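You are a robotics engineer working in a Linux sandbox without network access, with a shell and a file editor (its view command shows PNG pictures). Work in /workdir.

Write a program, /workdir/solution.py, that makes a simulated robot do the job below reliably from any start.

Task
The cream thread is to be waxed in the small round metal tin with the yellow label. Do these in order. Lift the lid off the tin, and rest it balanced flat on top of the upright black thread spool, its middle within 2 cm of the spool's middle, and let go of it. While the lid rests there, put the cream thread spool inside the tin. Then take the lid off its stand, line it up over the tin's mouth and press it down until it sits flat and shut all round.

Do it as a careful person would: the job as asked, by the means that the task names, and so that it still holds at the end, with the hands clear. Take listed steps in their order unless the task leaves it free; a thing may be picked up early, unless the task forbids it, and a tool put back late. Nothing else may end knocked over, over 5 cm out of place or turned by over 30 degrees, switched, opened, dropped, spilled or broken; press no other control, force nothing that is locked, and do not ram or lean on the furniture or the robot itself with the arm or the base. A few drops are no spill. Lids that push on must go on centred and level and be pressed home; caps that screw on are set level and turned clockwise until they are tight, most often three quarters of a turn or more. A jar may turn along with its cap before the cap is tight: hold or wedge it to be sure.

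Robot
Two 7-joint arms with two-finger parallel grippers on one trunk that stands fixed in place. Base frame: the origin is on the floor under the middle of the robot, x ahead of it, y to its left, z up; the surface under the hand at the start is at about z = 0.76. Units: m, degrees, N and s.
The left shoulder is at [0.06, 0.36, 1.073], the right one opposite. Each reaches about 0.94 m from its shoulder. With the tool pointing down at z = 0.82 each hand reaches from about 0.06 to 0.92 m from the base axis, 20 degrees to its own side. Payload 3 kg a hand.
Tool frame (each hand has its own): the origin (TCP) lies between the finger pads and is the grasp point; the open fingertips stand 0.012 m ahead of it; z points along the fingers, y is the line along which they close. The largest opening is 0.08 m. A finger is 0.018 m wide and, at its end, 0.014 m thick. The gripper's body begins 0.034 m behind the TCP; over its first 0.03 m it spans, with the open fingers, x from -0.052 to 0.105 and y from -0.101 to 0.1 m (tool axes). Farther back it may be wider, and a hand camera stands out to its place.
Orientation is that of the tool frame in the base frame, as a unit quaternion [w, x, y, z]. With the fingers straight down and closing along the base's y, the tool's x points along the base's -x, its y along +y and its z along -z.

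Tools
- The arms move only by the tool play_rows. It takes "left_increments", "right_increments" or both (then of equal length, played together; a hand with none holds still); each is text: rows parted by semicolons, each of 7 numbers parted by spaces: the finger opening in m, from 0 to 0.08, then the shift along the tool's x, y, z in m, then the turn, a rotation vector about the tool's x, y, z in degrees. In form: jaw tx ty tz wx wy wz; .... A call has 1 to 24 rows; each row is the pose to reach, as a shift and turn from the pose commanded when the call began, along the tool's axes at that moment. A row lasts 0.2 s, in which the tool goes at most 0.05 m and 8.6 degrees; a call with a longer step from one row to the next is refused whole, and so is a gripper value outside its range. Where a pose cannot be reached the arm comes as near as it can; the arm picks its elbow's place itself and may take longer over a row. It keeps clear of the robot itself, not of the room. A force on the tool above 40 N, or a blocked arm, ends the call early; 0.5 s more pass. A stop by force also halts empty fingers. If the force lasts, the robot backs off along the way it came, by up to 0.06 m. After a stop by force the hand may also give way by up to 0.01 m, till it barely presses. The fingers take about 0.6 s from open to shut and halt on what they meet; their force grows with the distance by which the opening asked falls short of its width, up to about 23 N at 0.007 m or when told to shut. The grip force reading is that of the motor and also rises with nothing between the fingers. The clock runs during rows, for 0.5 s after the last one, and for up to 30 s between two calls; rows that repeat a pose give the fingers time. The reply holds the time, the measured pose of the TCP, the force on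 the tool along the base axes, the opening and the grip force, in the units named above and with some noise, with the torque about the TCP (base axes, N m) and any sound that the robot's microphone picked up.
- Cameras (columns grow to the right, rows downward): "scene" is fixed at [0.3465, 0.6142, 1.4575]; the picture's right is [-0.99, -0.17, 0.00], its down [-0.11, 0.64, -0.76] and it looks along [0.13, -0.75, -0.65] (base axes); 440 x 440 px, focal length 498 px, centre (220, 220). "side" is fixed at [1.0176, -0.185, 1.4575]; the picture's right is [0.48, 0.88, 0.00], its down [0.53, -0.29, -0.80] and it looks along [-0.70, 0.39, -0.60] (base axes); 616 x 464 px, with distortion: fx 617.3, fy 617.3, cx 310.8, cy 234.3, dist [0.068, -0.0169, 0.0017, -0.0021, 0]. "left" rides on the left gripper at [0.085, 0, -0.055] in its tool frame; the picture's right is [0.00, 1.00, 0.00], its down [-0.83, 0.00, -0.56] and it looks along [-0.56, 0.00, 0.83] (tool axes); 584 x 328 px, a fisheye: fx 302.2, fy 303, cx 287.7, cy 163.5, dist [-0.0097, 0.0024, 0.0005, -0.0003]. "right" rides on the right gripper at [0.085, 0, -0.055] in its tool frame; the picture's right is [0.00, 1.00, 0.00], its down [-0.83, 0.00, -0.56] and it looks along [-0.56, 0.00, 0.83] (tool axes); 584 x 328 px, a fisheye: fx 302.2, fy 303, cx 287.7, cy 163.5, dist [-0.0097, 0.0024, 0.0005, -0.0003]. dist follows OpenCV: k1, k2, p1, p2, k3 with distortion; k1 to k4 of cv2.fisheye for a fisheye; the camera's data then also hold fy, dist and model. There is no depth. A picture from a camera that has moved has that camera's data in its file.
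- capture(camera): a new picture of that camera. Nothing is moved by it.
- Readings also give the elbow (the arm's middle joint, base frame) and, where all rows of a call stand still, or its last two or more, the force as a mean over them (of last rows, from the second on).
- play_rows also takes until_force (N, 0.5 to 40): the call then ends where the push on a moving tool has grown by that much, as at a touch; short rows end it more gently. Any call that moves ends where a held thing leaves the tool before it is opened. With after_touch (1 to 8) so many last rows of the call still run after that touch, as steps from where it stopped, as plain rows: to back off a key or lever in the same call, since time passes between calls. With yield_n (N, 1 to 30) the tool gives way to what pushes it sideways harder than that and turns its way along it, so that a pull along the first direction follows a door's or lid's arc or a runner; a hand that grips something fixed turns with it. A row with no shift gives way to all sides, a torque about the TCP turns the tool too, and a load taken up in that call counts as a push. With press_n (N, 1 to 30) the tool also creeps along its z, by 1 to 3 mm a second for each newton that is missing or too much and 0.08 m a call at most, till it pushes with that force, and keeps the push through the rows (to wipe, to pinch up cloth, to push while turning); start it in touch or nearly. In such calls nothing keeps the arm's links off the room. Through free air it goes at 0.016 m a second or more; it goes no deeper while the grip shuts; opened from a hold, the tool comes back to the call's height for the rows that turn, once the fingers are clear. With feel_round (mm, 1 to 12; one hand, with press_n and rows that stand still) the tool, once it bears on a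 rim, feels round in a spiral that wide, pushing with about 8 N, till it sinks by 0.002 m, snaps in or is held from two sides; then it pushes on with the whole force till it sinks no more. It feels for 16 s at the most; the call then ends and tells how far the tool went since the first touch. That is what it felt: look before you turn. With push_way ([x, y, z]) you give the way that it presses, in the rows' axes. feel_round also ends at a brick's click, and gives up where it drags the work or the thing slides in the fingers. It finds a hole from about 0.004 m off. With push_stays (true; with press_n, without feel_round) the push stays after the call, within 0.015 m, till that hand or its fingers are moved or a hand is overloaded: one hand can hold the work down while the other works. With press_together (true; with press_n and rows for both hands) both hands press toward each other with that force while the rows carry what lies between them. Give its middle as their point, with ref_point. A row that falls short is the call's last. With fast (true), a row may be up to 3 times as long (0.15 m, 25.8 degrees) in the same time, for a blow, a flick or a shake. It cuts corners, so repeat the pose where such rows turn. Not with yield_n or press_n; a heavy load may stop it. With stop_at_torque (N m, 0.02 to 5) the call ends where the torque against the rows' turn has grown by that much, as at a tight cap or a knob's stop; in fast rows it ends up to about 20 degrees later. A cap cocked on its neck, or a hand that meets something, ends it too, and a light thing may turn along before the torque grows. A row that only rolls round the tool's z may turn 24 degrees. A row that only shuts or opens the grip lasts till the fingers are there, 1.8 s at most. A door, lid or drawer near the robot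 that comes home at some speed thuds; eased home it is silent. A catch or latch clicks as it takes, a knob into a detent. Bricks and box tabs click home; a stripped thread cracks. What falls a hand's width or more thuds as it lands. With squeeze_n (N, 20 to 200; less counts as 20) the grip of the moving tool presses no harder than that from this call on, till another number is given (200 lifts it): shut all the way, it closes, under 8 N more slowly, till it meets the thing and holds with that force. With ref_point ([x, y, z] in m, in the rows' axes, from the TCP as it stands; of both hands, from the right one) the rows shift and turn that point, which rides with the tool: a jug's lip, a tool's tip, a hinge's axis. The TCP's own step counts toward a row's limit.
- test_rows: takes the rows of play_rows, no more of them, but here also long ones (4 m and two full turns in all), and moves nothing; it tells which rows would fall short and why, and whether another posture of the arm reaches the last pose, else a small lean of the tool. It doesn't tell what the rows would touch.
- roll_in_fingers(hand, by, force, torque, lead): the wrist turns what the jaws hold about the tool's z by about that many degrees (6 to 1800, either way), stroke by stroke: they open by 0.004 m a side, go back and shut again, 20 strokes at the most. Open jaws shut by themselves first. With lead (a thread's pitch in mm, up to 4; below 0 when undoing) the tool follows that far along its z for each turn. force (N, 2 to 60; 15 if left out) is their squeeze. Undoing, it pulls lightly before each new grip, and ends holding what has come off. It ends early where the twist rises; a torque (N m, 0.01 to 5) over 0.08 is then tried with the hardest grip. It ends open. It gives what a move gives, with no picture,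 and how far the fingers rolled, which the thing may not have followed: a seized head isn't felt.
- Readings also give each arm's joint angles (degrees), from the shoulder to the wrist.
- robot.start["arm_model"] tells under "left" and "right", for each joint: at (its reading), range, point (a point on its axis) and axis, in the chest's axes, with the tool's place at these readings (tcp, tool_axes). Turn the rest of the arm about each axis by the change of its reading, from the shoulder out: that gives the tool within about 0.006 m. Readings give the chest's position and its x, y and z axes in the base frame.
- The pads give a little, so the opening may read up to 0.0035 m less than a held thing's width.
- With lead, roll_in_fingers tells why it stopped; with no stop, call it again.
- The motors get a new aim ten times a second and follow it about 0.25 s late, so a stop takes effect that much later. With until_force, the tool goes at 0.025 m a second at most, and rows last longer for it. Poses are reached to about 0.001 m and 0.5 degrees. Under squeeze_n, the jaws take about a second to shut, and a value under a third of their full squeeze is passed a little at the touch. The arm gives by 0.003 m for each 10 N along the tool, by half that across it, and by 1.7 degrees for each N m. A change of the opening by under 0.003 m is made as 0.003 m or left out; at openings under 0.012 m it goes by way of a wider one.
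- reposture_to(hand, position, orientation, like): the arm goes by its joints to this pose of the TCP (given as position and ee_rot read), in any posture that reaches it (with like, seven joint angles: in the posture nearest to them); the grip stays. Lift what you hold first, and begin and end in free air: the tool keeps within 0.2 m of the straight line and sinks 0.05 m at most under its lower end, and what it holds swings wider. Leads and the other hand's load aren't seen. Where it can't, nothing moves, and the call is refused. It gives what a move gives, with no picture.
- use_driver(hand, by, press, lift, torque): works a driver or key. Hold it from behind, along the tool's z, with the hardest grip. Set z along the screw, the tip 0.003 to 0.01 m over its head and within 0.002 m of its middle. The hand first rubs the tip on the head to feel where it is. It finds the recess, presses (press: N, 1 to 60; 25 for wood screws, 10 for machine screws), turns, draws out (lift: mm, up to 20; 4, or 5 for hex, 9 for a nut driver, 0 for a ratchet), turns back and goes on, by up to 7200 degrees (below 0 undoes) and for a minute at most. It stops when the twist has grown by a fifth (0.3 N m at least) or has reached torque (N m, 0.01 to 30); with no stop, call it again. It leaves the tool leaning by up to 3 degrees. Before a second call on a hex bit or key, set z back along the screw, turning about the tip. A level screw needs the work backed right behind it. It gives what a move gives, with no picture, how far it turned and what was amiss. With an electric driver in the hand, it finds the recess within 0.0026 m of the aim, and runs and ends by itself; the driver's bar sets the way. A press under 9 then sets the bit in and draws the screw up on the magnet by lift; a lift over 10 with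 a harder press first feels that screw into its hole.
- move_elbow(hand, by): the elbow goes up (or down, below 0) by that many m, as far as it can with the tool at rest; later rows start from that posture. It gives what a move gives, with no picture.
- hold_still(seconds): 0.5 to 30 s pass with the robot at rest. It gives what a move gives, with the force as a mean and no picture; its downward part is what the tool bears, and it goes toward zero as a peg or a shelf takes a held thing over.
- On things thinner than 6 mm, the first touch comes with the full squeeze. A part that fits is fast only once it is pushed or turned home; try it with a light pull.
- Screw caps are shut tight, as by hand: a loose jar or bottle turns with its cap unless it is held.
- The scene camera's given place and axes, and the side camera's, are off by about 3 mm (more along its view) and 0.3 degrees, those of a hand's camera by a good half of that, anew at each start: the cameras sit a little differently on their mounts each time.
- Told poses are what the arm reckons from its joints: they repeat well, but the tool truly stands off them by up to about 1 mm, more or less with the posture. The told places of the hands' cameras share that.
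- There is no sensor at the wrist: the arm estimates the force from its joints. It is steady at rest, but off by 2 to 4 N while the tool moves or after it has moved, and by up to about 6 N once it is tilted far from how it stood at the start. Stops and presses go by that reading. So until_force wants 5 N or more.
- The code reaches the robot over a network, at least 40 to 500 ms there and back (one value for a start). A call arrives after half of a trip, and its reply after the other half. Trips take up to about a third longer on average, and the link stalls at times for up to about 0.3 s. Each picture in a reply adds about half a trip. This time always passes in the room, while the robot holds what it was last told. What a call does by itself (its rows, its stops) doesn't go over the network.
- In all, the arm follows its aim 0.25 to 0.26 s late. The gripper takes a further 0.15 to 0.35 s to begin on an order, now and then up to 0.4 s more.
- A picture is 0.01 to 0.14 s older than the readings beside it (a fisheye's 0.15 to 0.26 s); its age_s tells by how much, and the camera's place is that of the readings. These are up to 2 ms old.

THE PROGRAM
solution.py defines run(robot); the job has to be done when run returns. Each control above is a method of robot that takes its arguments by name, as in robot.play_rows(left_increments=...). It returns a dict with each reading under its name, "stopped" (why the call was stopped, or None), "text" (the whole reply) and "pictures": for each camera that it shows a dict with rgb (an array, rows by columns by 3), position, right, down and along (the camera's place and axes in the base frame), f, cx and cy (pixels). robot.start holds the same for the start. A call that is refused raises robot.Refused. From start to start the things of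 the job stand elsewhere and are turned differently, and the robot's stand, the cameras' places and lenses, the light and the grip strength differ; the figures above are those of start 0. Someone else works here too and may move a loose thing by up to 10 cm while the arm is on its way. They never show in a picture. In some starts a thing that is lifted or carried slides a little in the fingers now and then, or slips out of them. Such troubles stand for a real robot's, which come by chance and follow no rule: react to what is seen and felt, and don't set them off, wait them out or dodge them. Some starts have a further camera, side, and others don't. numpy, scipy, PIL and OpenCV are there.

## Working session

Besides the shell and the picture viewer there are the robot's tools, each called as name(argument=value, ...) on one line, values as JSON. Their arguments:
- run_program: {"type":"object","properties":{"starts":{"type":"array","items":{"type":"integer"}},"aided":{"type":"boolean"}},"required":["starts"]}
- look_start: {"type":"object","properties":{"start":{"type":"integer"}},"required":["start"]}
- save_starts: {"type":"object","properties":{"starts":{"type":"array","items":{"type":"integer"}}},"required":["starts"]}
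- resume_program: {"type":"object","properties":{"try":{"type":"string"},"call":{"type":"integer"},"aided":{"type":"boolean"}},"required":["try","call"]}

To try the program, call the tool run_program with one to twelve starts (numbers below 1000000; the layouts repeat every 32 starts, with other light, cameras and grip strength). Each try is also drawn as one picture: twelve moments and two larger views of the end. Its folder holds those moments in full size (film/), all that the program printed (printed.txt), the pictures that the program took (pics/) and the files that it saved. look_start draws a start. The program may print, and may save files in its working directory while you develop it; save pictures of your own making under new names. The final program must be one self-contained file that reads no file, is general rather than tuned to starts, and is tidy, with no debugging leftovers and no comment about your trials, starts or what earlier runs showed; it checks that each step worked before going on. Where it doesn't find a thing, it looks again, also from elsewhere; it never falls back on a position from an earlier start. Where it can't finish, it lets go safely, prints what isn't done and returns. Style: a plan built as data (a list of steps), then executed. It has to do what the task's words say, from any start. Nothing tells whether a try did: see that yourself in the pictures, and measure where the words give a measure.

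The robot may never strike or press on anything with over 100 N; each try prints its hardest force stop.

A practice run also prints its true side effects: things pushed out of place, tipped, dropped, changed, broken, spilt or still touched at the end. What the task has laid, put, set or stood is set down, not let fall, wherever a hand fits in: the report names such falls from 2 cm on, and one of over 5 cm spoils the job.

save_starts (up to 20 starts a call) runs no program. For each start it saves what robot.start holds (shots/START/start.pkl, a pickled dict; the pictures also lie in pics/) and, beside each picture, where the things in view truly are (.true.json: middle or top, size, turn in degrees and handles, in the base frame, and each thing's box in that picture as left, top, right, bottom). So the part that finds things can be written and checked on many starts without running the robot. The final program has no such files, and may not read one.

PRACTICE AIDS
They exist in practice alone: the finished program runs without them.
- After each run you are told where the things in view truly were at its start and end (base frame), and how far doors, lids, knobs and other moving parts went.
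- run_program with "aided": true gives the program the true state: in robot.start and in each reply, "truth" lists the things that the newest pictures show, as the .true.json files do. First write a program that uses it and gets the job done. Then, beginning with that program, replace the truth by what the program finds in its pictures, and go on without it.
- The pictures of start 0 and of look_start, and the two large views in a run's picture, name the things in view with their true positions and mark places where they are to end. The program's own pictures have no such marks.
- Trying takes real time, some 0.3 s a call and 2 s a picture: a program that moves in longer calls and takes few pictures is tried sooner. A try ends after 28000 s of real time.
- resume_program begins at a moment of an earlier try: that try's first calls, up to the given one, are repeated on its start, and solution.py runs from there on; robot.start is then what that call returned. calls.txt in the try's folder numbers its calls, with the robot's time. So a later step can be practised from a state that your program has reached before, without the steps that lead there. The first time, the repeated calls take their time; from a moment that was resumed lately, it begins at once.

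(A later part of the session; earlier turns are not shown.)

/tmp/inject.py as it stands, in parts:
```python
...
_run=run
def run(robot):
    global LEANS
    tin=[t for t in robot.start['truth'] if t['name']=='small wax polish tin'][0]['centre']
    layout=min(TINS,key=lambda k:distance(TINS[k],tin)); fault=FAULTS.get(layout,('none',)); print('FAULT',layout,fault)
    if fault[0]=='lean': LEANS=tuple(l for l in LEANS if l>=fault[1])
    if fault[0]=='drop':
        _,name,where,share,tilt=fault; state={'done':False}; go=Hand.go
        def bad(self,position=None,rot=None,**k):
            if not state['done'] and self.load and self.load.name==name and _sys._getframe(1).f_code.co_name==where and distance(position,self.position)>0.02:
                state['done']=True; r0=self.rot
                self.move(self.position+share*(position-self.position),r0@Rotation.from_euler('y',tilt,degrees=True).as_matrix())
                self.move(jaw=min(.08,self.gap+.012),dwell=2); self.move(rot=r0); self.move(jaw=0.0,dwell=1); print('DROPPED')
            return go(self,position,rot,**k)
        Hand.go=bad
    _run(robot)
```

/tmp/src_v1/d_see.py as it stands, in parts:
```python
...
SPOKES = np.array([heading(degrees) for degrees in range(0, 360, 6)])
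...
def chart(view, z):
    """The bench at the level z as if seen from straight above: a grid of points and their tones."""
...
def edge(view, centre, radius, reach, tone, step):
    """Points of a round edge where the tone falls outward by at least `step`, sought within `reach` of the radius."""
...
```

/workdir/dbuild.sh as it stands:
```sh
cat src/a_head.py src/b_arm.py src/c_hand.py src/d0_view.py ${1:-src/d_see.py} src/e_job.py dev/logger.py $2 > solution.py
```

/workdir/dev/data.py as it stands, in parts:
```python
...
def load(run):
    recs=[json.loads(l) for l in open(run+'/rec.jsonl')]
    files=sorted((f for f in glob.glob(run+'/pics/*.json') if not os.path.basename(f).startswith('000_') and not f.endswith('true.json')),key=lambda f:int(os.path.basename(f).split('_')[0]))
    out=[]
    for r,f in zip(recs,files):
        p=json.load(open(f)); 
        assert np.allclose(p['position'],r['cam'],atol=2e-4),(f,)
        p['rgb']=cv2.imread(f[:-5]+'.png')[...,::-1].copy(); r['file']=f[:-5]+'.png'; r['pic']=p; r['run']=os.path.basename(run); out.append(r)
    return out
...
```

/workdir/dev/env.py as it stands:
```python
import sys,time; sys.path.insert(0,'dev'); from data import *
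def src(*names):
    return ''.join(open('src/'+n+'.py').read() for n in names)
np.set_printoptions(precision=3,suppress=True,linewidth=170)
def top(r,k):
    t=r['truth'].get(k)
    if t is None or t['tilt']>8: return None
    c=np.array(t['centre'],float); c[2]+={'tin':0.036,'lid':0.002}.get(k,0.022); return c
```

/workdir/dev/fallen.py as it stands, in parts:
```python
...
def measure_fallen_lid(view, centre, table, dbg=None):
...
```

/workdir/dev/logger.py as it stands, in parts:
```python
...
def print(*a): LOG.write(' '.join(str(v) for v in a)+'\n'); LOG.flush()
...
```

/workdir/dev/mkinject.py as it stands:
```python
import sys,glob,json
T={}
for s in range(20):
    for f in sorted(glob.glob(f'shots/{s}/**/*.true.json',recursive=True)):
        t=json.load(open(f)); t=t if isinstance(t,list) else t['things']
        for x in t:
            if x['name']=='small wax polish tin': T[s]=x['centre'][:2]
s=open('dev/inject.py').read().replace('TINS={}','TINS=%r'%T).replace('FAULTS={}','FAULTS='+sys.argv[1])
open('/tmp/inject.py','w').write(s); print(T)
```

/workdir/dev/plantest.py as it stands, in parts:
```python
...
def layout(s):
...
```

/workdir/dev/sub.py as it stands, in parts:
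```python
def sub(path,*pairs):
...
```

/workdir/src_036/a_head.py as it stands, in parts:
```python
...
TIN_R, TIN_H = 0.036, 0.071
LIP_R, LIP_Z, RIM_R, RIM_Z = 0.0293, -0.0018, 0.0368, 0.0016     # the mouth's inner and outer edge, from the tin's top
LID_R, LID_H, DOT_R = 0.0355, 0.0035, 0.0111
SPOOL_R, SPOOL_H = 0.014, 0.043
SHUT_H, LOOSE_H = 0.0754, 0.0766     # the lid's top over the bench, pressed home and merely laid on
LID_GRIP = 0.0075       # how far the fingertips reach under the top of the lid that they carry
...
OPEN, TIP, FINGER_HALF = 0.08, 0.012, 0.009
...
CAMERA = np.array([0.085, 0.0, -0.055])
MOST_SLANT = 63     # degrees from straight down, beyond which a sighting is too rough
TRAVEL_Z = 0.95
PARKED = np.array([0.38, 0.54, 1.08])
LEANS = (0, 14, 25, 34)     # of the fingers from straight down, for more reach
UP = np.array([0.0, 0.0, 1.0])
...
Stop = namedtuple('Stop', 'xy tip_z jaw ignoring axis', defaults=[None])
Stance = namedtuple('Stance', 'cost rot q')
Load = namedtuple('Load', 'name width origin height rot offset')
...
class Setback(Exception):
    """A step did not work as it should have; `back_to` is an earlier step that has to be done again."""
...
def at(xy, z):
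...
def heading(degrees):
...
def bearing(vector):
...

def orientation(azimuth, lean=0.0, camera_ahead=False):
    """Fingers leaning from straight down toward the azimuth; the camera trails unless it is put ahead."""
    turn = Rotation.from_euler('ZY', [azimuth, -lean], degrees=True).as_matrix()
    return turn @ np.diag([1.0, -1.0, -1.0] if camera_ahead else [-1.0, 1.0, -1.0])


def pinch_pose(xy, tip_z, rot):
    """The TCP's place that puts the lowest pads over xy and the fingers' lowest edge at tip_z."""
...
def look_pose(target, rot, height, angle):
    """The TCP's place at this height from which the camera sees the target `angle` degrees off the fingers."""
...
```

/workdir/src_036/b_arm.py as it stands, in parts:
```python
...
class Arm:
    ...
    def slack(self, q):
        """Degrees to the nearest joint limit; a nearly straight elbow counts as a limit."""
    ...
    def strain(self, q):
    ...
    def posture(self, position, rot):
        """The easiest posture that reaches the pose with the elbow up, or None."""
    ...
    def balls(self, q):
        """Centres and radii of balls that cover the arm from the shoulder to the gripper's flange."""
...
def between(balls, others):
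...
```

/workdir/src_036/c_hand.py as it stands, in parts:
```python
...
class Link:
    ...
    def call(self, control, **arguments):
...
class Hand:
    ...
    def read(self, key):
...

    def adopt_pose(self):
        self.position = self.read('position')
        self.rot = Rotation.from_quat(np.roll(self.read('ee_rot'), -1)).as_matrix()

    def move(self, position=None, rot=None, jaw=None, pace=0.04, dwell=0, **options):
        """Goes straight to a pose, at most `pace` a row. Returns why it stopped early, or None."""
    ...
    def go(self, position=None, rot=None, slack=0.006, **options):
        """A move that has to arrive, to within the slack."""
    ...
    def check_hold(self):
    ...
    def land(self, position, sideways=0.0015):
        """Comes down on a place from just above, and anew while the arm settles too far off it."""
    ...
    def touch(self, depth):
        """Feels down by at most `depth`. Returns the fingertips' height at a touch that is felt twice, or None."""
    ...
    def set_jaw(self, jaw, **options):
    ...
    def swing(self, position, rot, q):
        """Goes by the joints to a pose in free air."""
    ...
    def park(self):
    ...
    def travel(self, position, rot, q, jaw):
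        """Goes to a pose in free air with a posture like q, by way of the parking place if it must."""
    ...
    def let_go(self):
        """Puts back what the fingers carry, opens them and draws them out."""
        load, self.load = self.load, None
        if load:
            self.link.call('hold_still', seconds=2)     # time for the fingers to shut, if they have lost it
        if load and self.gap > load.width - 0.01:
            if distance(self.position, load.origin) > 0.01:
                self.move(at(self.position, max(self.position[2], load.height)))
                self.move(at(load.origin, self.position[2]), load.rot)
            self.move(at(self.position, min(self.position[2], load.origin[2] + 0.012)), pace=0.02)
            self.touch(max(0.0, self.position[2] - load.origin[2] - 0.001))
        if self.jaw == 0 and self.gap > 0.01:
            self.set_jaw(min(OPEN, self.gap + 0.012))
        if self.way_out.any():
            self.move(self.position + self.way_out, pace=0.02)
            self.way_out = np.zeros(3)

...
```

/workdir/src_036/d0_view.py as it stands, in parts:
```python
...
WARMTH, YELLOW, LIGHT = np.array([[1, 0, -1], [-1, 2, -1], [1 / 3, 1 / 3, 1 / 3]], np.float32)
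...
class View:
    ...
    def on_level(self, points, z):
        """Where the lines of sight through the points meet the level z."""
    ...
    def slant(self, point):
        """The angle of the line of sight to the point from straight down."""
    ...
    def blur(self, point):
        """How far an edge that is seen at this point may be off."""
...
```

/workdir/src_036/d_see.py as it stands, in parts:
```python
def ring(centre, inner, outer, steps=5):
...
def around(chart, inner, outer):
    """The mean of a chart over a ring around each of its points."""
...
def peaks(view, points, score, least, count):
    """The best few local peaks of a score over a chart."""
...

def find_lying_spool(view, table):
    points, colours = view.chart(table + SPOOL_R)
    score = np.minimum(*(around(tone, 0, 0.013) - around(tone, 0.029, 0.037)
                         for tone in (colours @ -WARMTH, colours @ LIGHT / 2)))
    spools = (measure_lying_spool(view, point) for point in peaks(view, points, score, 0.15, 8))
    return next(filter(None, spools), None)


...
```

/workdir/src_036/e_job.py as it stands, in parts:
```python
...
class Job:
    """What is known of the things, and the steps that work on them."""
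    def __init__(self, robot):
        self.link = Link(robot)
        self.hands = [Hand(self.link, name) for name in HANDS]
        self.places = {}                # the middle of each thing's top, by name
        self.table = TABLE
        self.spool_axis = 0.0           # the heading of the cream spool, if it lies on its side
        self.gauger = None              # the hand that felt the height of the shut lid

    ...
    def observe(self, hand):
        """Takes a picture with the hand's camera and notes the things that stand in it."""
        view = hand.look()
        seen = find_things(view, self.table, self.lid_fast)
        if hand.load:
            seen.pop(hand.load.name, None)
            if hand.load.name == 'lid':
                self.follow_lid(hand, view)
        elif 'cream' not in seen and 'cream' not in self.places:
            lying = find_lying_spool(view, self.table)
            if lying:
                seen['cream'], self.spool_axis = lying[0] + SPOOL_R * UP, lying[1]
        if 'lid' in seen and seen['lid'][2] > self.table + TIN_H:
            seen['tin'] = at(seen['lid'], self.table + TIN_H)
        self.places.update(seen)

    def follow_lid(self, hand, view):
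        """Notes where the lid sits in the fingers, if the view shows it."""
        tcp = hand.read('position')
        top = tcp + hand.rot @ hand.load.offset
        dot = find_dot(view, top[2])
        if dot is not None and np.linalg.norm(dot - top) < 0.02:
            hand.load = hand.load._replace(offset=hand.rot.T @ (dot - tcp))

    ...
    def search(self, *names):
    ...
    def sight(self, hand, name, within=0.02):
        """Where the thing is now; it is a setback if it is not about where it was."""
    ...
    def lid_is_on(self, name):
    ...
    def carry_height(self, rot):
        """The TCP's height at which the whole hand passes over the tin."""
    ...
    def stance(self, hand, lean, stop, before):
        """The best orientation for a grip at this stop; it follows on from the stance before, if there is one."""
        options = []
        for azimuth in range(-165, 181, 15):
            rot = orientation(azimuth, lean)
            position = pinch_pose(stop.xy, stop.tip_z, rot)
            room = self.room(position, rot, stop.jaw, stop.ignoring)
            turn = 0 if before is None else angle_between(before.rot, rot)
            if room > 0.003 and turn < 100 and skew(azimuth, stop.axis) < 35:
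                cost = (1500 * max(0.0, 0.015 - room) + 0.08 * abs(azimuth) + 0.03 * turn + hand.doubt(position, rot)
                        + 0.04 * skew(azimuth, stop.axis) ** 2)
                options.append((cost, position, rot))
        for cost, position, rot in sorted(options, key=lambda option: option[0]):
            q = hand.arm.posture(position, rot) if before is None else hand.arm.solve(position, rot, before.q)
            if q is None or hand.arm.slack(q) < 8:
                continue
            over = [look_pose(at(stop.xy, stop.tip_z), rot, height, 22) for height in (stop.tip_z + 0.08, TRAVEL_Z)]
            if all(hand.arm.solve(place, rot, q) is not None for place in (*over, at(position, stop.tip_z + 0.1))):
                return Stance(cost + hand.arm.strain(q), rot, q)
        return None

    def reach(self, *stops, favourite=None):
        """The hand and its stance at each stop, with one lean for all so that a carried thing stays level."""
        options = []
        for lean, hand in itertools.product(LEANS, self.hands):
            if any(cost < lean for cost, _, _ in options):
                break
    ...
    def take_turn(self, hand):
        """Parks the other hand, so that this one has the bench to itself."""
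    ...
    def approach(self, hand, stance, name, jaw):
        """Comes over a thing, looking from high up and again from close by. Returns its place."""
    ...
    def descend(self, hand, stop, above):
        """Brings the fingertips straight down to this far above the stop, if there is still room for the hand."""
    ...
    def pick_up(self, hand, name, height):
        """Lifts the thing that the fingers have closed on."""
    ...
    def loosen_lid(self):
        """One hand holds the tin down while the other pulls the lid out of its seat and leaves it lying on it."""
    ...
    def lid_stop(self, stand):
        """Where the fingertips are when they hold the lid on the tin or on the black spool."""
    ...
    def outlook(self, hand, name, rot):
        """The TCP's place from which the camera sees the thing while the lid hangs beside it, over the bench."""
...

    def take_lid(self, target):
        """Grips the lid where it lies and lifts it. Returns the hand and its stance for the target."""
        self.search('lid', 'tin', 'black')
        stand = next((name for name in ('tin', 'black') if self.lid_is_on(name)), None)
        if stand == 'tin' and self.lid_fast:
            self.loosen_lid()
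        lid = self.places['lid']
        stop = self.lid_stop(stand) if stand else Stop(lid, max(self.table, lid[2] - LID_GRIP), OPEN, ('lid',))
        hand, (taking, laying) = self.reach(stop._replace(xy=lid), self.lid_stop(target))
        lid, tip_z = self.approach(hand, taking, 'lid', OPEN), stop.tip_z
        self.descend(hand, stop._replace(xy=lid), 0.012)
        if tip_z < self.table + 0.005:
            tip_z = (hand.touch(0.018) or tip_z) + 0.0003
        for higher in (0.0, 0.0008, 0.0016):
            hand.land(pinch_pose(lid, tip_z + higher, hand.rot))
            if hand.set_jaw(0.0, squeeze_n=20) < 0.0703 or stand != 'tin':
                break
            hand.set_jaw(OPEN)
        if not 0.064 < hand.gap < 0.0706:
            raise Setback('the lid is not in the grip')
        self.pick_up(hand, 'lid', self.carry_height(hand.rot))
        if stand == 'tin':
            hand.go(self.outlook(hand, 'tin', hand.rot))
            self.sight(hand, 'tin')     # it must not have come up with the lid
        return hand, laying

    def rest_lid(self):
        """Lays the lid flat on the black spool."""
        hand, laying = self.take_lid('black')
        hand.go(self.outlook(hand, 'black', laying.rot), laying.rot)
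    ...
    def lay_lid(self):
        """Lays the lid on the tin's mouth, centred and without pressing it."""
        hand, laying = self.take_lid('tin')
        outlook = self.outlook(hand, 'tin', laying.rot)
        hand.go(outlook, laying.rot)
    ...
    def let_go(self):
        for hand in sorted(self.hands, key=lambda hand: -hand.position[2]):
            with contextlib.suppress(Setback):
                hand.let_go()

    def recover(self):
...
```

```bash
cd /workdir && cat > /tmp/t.py <<'E'
import sys; sys.argv=sys.argv[:1]
exec(open('dev/plantest.py').read().split("if __name__")[0])
job=layout(0)
L,R=job.hands
for x,z,sw in ((.4,.98,0),(.45,.98,0),(.5,.98,0),(.45,1.05,0)):
  print(x,z)
  for h in job.hands:
   for lean in (0,25):
    F=Rotation.from_euler('x',-90*h.side,degrees=True).as_matrix()
    row=[]
    for az in range(0,360,45):
        o=orientation(az,lean); rot=F@o; pos=np.array([x,0,z])+F@pinch_pose((0,0),0,o)
        q=h.arm.posture(pos,rot)
        row.append('%d:%s'%(az,'--' if q is None else '%.0f/%.0f/%.2f'%(h.arm.strain(q),h.arm.slack(q),min((c[2]-r) for c,r in zip(*h.arm.balls(q))))))
        if az==90 and lean==0: last=q
    print('  ',h.name,lean,*row,None if last is None else np.degrees(last).round())
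E
python /tmp/t.py
```

```text
0.4 0.98
   left 0 0:20/9/0.92 45:20/9/0.92 90:22/9/0.92 135:23/9/0.92 180:27/7/0.92 225:28/10/0.82 270:23/10/0.93 315:22/10/0.92 [ 20.   5.   4. 152. 113.  80.  22.]
   left 25 0:-- 45:25/6/0.96 90:21/11/0.98 135:14/18/0.96 180:29/10/0.88 225:-- 270:19/14/0.82 315:-- [ 20.   5.   4. 152. 113.  80.  22.]
   right 0 0:20/9/0.92 45:22/10/0.92 90:23/10/0.93 135:28/10/0.82 180:27/7/0.92 225:23/9/0.92 270:22/10/0.92 315:20/10/0.92 [  -3.    6.   28.  151.  112.   78. -159.]
   right 25 0:-- 45:-- 90:19/14/0.82 135:-- 180:29/10/0.93 225:14/18/0.96 270:21/11/0.98 315:25/6/0.96 [  -3.    6.   28.  151.  112.   78. -159.]
0.45 0.98
   left 0 0:12/17/0.92 45:13/17/0.92 90:14/17/0.92 135:15/17/0.92 180:-- 225:25/9/0.93 270:15/17/0.93 315:14/17/0.92 [ 14.  10.   7. 144. 109.  80.  24.]
   left 25 0:23/8/0.93 45:18/13/0.96 90:13/18/0.98 135:7/26/0.96 180:-- 225:29/5/0.85 270:12/22/0.82 315:22/11/0.85 [ 14.  10.   7. 144. 109.  80.  24.]
   right 0 0:12/17/0.92 45:14/18/0.92 90:15/17/0.93 135:25/9/0.93 180:-- 225:15/17/0.92 270:14/18/0.92 315:12/17/0.92 [  21.   10.    0.  144.  110.   81. -156.]
   right 25 0:23/8/0.93 45:22/11/0.85 90:12/22/0.82 135:29/5/0.85 180:-- 225:7/26/0.96 270:13/18/0.98 315:18/13/0.96 [  21.   10.    0.  144.  110.   81. -156.]
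0.5 0.98
   left 0 0:5/26/0.92 45:5/26/0.92 90:6/26/0.92 135:8/26/0.92 180:-- 225:22/13/0.93 270:7/26/0.93 315:6/26/0.92 [  9.  16.  10. 135. 106.  78.  27.]
   left 25 0:15/16/0.93 45:10/20/0.96 90:6/26/0.98 135:7/31/0.96 180:27/9/0.88 225:24/10/0.85 270:8/30/0.82 315:14/20/0.85 [  9.  16.  10. 135. 106.  78.  27.]
   right 0 0:5/26/0.92 45:6/26/0.92 90:7/26/0.93 135:22/13/0.93 180:-- 225:8/26/0.92 270:6/26/0.92 315:5/26/0.92 [  14.   16.    6.  135.  106.   79. -153.]
   right 25 0:15/16/0.93 45:14/20/0.85 90:8/30/0.82 135:24/10/0.85 180:27/9/0.93 225:7/31/0.96 270:6/26/0.98 315:10/20/0.96 [  14.   16.    6.  135.  106.   79. -153.]
0.45 1.05
   left 0 0:13/16/0.98 45:14/16/0.98 90:15/16/0.98 135:17/16/0.98 180:30/9/0.94 225:17/16/0.98 270:16/16/0.98 315:15/16/0.98 [ 22.  -0.   1. 145. 109.  77.  33.]
   left 25 0:23/8/0.98 45:18/13/0.98 90:14/18/0.98 135:7/25/0.98 180:-- 225:21/13/0.92 270:16/18/0.89 315:24/8/0.92 [ 22.  -0.   1. 145. 109.  77.  33.]
   right 0 0:13/16/0.98 45:15/16/0.98 90:16/16/0.98 135:17/16/0.98 180:30/9/0.98 225:17/16/0.98 270:15/16/0.98 315:14/16/0.98 [  23.   -0.   -0.  145.  109.   77. -147.]
   right 25 0:23/8/0.98 45:24/8/0.92 90:16/18/0.89 135:21/13/0.92 180:-- 225:7/25/0.98 270:13/18/0.98 315:18/13/0.98 [  23.   -0.   -0.  145.  109.   77. -147.]
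```

```bash
cd /workdir && python - <<'E'
exec(open('dev/sub.py').read())
sub('src/a_head.py',
("LID_R, LID_H, DOT_R = 0.0355, 0.0035, 0.0111\n","LID_R, LID_H, DOT_R = 0.0355, 0.0035, 0.0111\nFACE_R = 0.0328         # the lid's grey face; the rim beyond it mirrors the bench\n"),
("LEANS = (0, 14","MEETING = np.array([0.5, 0.0, 1.0])     # where the hands face each other to pass the lid\nLEANS = (0, 14"),
("Stance = namedtuple('Stance', 'cost rot q')","Stance = namedtuple('Stance', 'cost lean rot q')"),
("def orientation(azimuth","""def tilt(normal):
    \"\"\"How far a disc with this normal is from lying flat, either way up.\"\"\"
    return np.degrees(np.arccos(min(1.0, abs(normal[2]))))


def orientation(azimuth"""))
sub('src/c_hand.py',
("""        if load and self.gap > load.width - 0.01:
            if distance""","""        if load and self.gap > load.width - 0.01:
            if self.rot[2, 2] > load.rot[2, 2] + 0.3:
                self.swing(at(load.origin, TRAVEL_Z), load.rot, self.joints)
            if distance"""))
sub('src/d_see.py',
("def find_lying_spool(view, table):","""def measure_fallen_lid(view, centre, table):
    \"\"\"The middle of the upper face of a lid that touches the bench near this point, and its top's normal; or None.\"\"\"
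    def face(guess):
        turn = Rotation.from_rotvec([*guess[2:], 0], degrees=True).as_matrix()
        return at(guess, table + LID_H / 2 + LID_R * np.hypot(*turn[2, :2])), turn

    def misses(guess):
        middle, turn = face(guess)
        outline = np.max(view.on_level(middle + FACE_R * SPOKES @ turn.T, centre[2]) @ SPOKES.T, axis=0)
        return np.arctan(np.max(points @ SPOKES.T - outline, axis=1) / slack)

    guesses = [np.r_[centre[:2], 15 * heading(dip)[:2]] for dip in (0, 90, 180, 270)]
    for reach, slack in ((0.012, 0.002), (0.008, view.blur(centre))):
        points, sharp = view.edge(centre, FACE_R, reach, -WARMTH, 0.12)
        points = points[sharp]
        if len(points) < 40:
            return None
        fits = [least_squares(misses, guess, x_scale=[0.001, 0.001, 3, 3], max_nfev=20) for guess in guesses]
        fit = min(fits, key=lambda fit: fit.cost)
        middle, turn = face(fit.x)
        centre = view.on_level(middle, centre[2])
    dot, grey, beyond = (view.colours(middle + ring(0, *radii) @ turn.T) @ WARMTH
                         for radii in ((0, 0.007), (0.015, 0.026), (0.04, 0.046)))
    if np.sum(np.abs(fit.fun) < np.pi / 4) < 44 or np.percentile(beyond, 30) < np.median(grey) + 0.2:
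        return None
    return middle + LID_H / 2 * UP, turn[:, 2] * (1 if np.median(dot) > np.median(grey) + 0.2 else -1)


def find_fallen_lid(view, table):
    points, colours = view.chart(table + LID_H)
    grey = np.clip((view.wood - colours) @ WARMTH, 0, 0.7)
    score = around(grey, 0.018, 0.031) - around(grey, 0.037, 0.044)
    lids = (measure_fallen_lid(view, point, table) for point in peaks(view, points, score, 0.15, 4)
            if view.slant(point) < 50)
    return next(filter(None, lids), None)


def find_lying_spool(view, table):"""))
sub('src/e_job.py',
("        self.gauger = None ","        self.lid_normal = UP            # the way that the lid's top faces\n        self.gauger = None "),
("""        elif 'cream' not in seen and 'cream' not in self.places:
            lying = find_lying_spool(view, self.table)
            if lying:
                seen['cream'], self.spool_axis = lying[0] + SPOOL_R * UP, lying[1]
""","""        else:
            seen.update(self.fallen_things(view, seen))
"""),
("    def follow_lid(self","""    def fallen_things(self, view, seen):
        \"\"\"Looks for the cream spool and the lid as they may lie after a fall, and notes how they lie.\"\"\"
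        fallen = {}
        if 'cream' not in seen and 'cream' not in self.places:
            lying = find_lying_spool(view, self.table)
            if lying:
                fallen['cream'], self.spool_axis = lying[0] + SPOOL_R * UP, lying[1]
        if 'lid' in seen:
            self.lid_normal = UP
        low = seen['lid'][2] < self.table + SPOOL_H if 'lid' in seen else 'lid' not in self.places
        if low and not self.lid_fast:
            lying = find_fallen_lid(view, self.table)
            if lying and ('lid' not in seen or tilt(lying[1]) > ASKEW):
                fallen['lid'], self.lid_normal = lying
        return fallen

    def follow_lid(self"""),
("return Stance(cost + hand.arm.strain(q), rot, q)","return Stance(cost + hand.arm.strain(q), lean, rot, q)"),
("def reach(self, *stops, favourite=None):","def reach(self, *stops, hands=None, favourite=None):"),
("itertools.product(LEANS, self.hands):","itertools.product(LEANS, hands or self.hands):"),
("""    def take_lid(self, target):
        \"\"\"Grips the lid where it lies and lifts it. Returns the hand and its stance for the target.\"\"\"
        self.search('lid', 'tin', 'black')
        stand = next((name for name in ('tin', 'black') if self.lid_is_on(name)), None)
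        if stand == 'tin' and self.lid_fast:
            self.loosen_lid()
        lid = self.places['lid']
        stop = self.lid_stop(stand) if stand else Stop(lid, max(self.table, lid[2] - LID_GRIP), OPEN, ('lid',))
        hand, (taking, laying) = self.reach(stop._replace(xy=lid), self.lid_stop(target))
        lid, tip_z = self.approach(hand, taking, 'lid', OPEN), stop.tip_z
        self.descend(hand, stop._replace(xy=lid), 0.012)
        if tip_z < self.table + 0.005:
            tip_z = (hand.touch(0.018) or tip_z) + 0.0003
        for higher in (0.0, 0.0008, 0.0016):
            hand.land(pinch_pose(lid, tip_z + higher, hand.rot))
            if hand.set_jaw(0.0, squeeze_n=20) < 0.0703 or stand != 'tin':
                break
            hand.set_jaw(OPEN)
        if not 0.064 < hand.gap < 0.0706:
            raise Setback('the lid is not in the grip')
        self.pick_up(hand, 'lid', self.carry_height(hand.rot))
        if stand == 'tin':
            hand.go(self.outlook(hand, 'tin', hand.rot))
            self.sight(hand, 'tin')     # it must not have come up with the lid
        return hand, laying

    def rest_lid(self):
        \"\"\"Lays the lid flat on the black spool.\"\"\"
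""","""    def taking_stop(self):
        \"\"\"Where the fingertips are when they grip the lid as it lies now; a leaning lid is taken where it is level.\"\"\"
        lid, normal = self.places['lid'], self.lid_normal
        for stand in ('tin', 'black'):
            if self.lid_is_on(stand):
                return self.lid_stop(stand)._replace(xy=lid)
        axis = bearing(normal) if tilt(normal) > ASKEW else None
        return Stop(lid, max(self.table, lid[2] - LID_GRIP), OPEN, ('lid',), axis)

    def grip_lid(self, hand, stance):
        \"\"\"Closes the fingers on the lid's rim.\"\"\"
        normal = self.lid_normal
        lid = self.approach(hand, stance, 'lid', OPEN)
        if normal @ self.lid_normal < 0.9 or (tilt(normal) > ASKEW) != (tilt(self.lid_normal) > ASKEW):
            raise Setback('the lid lies another way than it seemed')
        stop = self.taking_stop()
        tip_z = stop.tip_z
        self.descend(hand, stop, 0.012)
        if tip_z < self.table + 0.005:
            tip_z = (hand.touch(0.018) or tip_z) + 0.0003
        for higher in (0.0, 0.0008, 0.0016):
            hand.land(pinch_pose(lid, tip_z + higher, hand.rot))
            if hand.set_jaw(0.0, squeeze_n=20) < 0.0703 or 'tin' not in stop.ignoring:
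                break
            hand.set_jaw(OPEN)
        if not 0.064 < hand.gap < 0.0706:
            raise Setback('the lid is not in the grip')

    def take_lid(self, target):
        \"\"\"Lifts the lid from where it lies. Returns the hand and its stance for the target.\"\"\"
        on_tin = self.lid_is_on('tin')
        if on_tin and self.lid_fast:
            self.loosen_lid()
        hand, (taking, laying) = self.reach(self.taking_stop(), self.lid_stop(target))
        self.grip_lid(hand, taking)
        self.pick_up(hand, 'lid', self.carry_height(hand.rot))
        if on_tin:
            hand.go(self.outlook(hand, 'tin', hand.rot))
            self.sight(hand, 'tin')     # it must not have come up with the lid
        return hand, laying

    def level_lid(self):
        \"\"\"Finds the lid and its stands. If it has fallen against something, draws it away so that it lies flat.\"\"\"
        self.search('lid', 'tin', 'black')
        if tilt(self.lid_normal) <= ASKEW:
            return
        hand, (stance,) = self.reach(self.taking_stop())
        self.grip_lid(hand, stance)
        lid, normal = self.places.pop('lid'), self.lid_normal
        away = (0.02 + 2 * LID_R * (1 - abs(normal[2]))) * heading(bearing(normal * normal[2]))
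        hand.go(hand.position + 0.002 * UP)
        hand.go(hand.position + away, pace=0.005, until_force=10)
        hand.let_go()
        hand.go(look_pose(lid + away, hand.rot, TRAVEL_Z, 22), slack=0.03)
        self.observe(hand)
        self.search('lid')
        if tilt(self.lid_normal) > ASKEW:
            raise Setback('the lid still lies askew')

    def turn_lid(self):
        \"\"\"Passes the upturned lid from hand to hand. Returns the one that has it then, and its stance for the tin.\"\"\"
        for giver, taker in sorted((self.hands, self.hands[::-1]), key=lambda pair: -pair[0].side * self.places['lid'][1]):
            with contextlib.suppress(Setback):
                _, (taking,) = self.reach(self.taking_stop(), hands=[giver])
                _, (laying,) = self.reach(self.lid_stop('tin'), hands=[taker])
                break
        else:
            raise Setback('the hands cannot pass the lid on to the tin')
        self.grip_lid(giver, taking)
        self.pick_up(giver, 'lid', self.carry_height(giver.rot))
        giver.travel(*giver.meeting_pose(taking.lean, LID_H), 0.0)
        position, rot, q = taker.meeting_pose(laying.lean, LID_GRIP)
        back = np.array([0.0, 0.08 * taker.side, 0.0])
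        taker.travel(position + back, rot, q, OPEN)
        taker.way_out = back
        giver.go()
        taker.go(position, pace=0.01, until_force=10)
        if not 0.064 < taker.set_jaw(0.0, squeeze_n=20) < 0.0706:
            raise Setback('the lid is not in the grip of the other hand')
        stop = self.lid_stop('tin')
        origin = pinch_pose(stop.xy, self.table + TIN_H + 0.002, laying.rot)
        offset = laying.rot.T @ (at(stop.xy, LID_GRIP) - pinch_pose(stop.xy, 0.0, laying.rot))
        taker.load = Load('lid', taker.gap, origin, self.carry_height(laying.rot), laying.rot, offset)
        taker.way_out, giver.way_out, giver.load = np.zeros(3), -back, None
        giver.let_go()
        giver.park()
        taker.travel(at(self.outlook(taker, 'tin', laying.rot), TRAVEL_Z), laying.rot, laying.q, 0.0)
        self.lid_normal = UP
        return taker, laying

    def rest_lid(self):
        \"\"\"Lays the lid flat on the black spool.\"\"\"
        self.level_lid()
        if self.lid_normal[2] < 0:
            self.lay_lid()
"""),
("""        hand, laying = self.take_lid('tin')
""","""        self.level_lid()
        hand, laying = self.take_lid('tin') if self.lid_normal[2] > 0 else self.turn_lid()
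"""),
("""        for hand in sorted(self.hands, key=lambda hand: -hand.position[2]):
            with contextlib.suppress(Setback):
                hand.let_go()
""","""        for hand in sorted(self.hands, key=lambda hand: (hand.load is not None, -hand.position[2])):
            with contextlib.suppress(Setback):
                (self.take_turn(hand) if hand.load else hand).let_go()
"""))
sub('src/a_head.py',("MOST_SLANT = 63","ASKEW = 12          # degrees of tilt, beyond which the lid leans on something\nMOST_SLANT = 63"))
sub('src/c_hand.py',("    def adopt_pose(self):","""    def meeting_pose(self, lean, depth):
        \"\"\"The pose and posture that face the other hand, with the fingers this deep over an upright lid's rim.\"\"\"
        facing = Rotation.from_euler('x', -90 * self.side, degrees=True).as_matrix()
        rot = orientation(135 - 90 * self.side, lean)
        position = MEETING + facing @ pinch_pose(np.zeros(2), LID_H / 2 - depth, rot)
        q = self.arm.posture(position, facing @ rot)
        if q is None:
            raise Setback(f'the {self.name} hand cannot face the other')
        return position, facing @ rot, q

    def adopt_pose(self):"""))
E
cat > /tmp/t.py <<'E'
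import sys; sys.argv=sys.argv[:1]
exec(open('dev/plantest.py').read().split("if __name__")[0])
job=layout(0)
for lean in LEANS:
    b=[]
    for h in job.hands:
        p,R,q=h.meeting_pose(lean,.005); b.append(h.arm.balls(q)); print(h.name,lean,p,R[:,1],R[:,0],np.degrees(q).round(),h.arm.slack(q))
    print(between(*b))
E
python /tmp/t.py; grep -n "" runs/034_start37/calls.txt | sed -n '170,200p' | cut -c1-120; grep -v "^    [a-z]" runs/034_start37/log.txt | head
```

```text
left 0 [0.5   0.009 1.   ] [-0.707  0.    -0.707] [-0.707 -0.     0.707] [ 14.  13.   6. 136. 107.  79. -16.] 25.437296047738894
right 0 [ 0.5   -0.009  1.   ] [ 0.707 -0.    -0.707] [0.707 0.    0.707] [ 17.  13.   3. 136. 107.  79.  75.] 25.428432792297702
0.16750233449467156
left 14 [0.502 0.011 0.998] [-0.707  0.    -0.707] [-0.686 -0.242  0.686] [ 20.   6.   5. 139. 114.  62. -15.] 21.686147769115582
right 14 [ 0.498 -0.011  0.998] [ 0.707 -0.    -0.707] [0.686 0.242 0.686] [ 18.  13.   2. 131.  92.  76.  83.] 30.325492926357143
0.16630550304592567
left 25 [0.501 0.011 0.999] [-0.707  0.    -0.707] [-0.641 -0.423  0.641] [ 25.   2.   5. 140. 121.  48. -15.] 20.618018195872082
right 25 [ 0.499 -0.011  0.999] [ 0.707 -0.    -0.707] [0.641 0.423 0.641] [ 19.  14.   1. 126.  80.  75.  90.] 28.936036002521156
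0.1593608540323193
left 34 [0.5   0.012 1.   ] [-0.707  0.    -0.707] [-0.586 -0.559  0.586] [ 30.   0.   5. 139. 127.  35. -16.] 21.600694543793225
right 34 [ 0.5   -0.012  1.   ] [ 0.707 -0.    -0.707] [0.586 0.559 0.586] [ 21.  15.  -0. 121.  70.  77.  96.] 23.306111115496073
0.15029112324432375
170:170 278.0 s capture
171:171 280.3 s reposture_to
172:172 281.4 s play_rows
173:173 282.8 s hold_still
174:174 283.2 s capture
175:175 286.8 s reposture_to
176:176 289.7 s reposture_to
177:177 291.4 s play_rows
178:178 292.8 s hold_still
179:179 293.2 s capture
180:180 296.8 s reposture_to
181:181 297.9 s play_rows
182:182 299.3 s hold_still
183:183 299.7 s capture
184:184 301.9 s reposture_to
185:185 303.0 s play_rows
186:186 304.5 s hold_still
187:187 304.9 s capture
188:188 308.4 s reposture_to
189:189 310.6 s reposture_to
190:190 311.8 s play_rows
191:191 313.2 s hold_still
192:192 313.6 s capture
193:193 316.7 s reposture_to
194:194 317.8 s play_rows
195:195 319.2 s hold_still
196:196 319.6 s capture
197:197 322.5 s reposture_to
198:198 324.8 s reposture_to
199:199 325.9 s play_rows
200:200 327.3 s hold_still
done: find and gauge the tin
done: pull the lid loose
done: rest the lid on the black spool
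done: put the cream spool in the tin
    STOP stopped in row 5 (left hand): the held thing left the tool; the commanded pose is now the 
lay the lid on the tin: the lid has slipped out of the fingers
lay the lid on the tin: not found: lid
lay the lid on the tin: not found: lid
lay the lid on the tin: not found: lid
lay the lid on the tin: not found: lid
```

```bash
cd /workdir && python - <<'E'
exec(open('dev/sub.py').read())
sub('dev/inject.py',("    _run(robot)","""    if fault[0]=='edge':
        _,where,stand,off,az=fault; state={'done':False}; take=Job.take_lid
        def bad(job,target):
            h,l=take(job,target)
            if not state['done'] and target==where:
                state['done']=True; p=job.places[stand]+off*heading(az)-h.rot@h.load.offset
                h.go(at(p,h.position[2])); h.move(jaw=.08,dwell=3); h.move(jaw=0.0,dwell=3)
                r=h.link.call('capture',camera='scene'); t=[t for t in r['truth'] if t['name']=='lid']
                print('DROPPED',[(x['centre'],x['tilt']) for x in t]); h.check_hold()
            return h,l
        Job.take_lid=bad
    _run(robot)"""))
sub('dev/data.py',("and not f.endswith('true.json'))","and not f.endswith(('true.json','scene.json','side.json')))"))
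E
python dev/mkinject.py "{0:('edge','black','black',.022,90),1:('edge','black','black',.03,-90),2:('edge','black','black',.038,0),3:('edge','tin','black',.026,180),5:('edge','black','tin',.045,90),6:('edge','black','tin',.055,45),7:('edge','tin','tin',.05,135),8:('edge','tin','black',.034,-45),9:('edge','black','black',.018,-135),11:('edge','black','tin',.063,90),13:('edge','black','black',.044,-90),14:('edge','tin','tin',.04,90)}" >/dev/null && sh dbuild.sh src/d_see.py /tmp/inject.py
```

```text
(no output)
```

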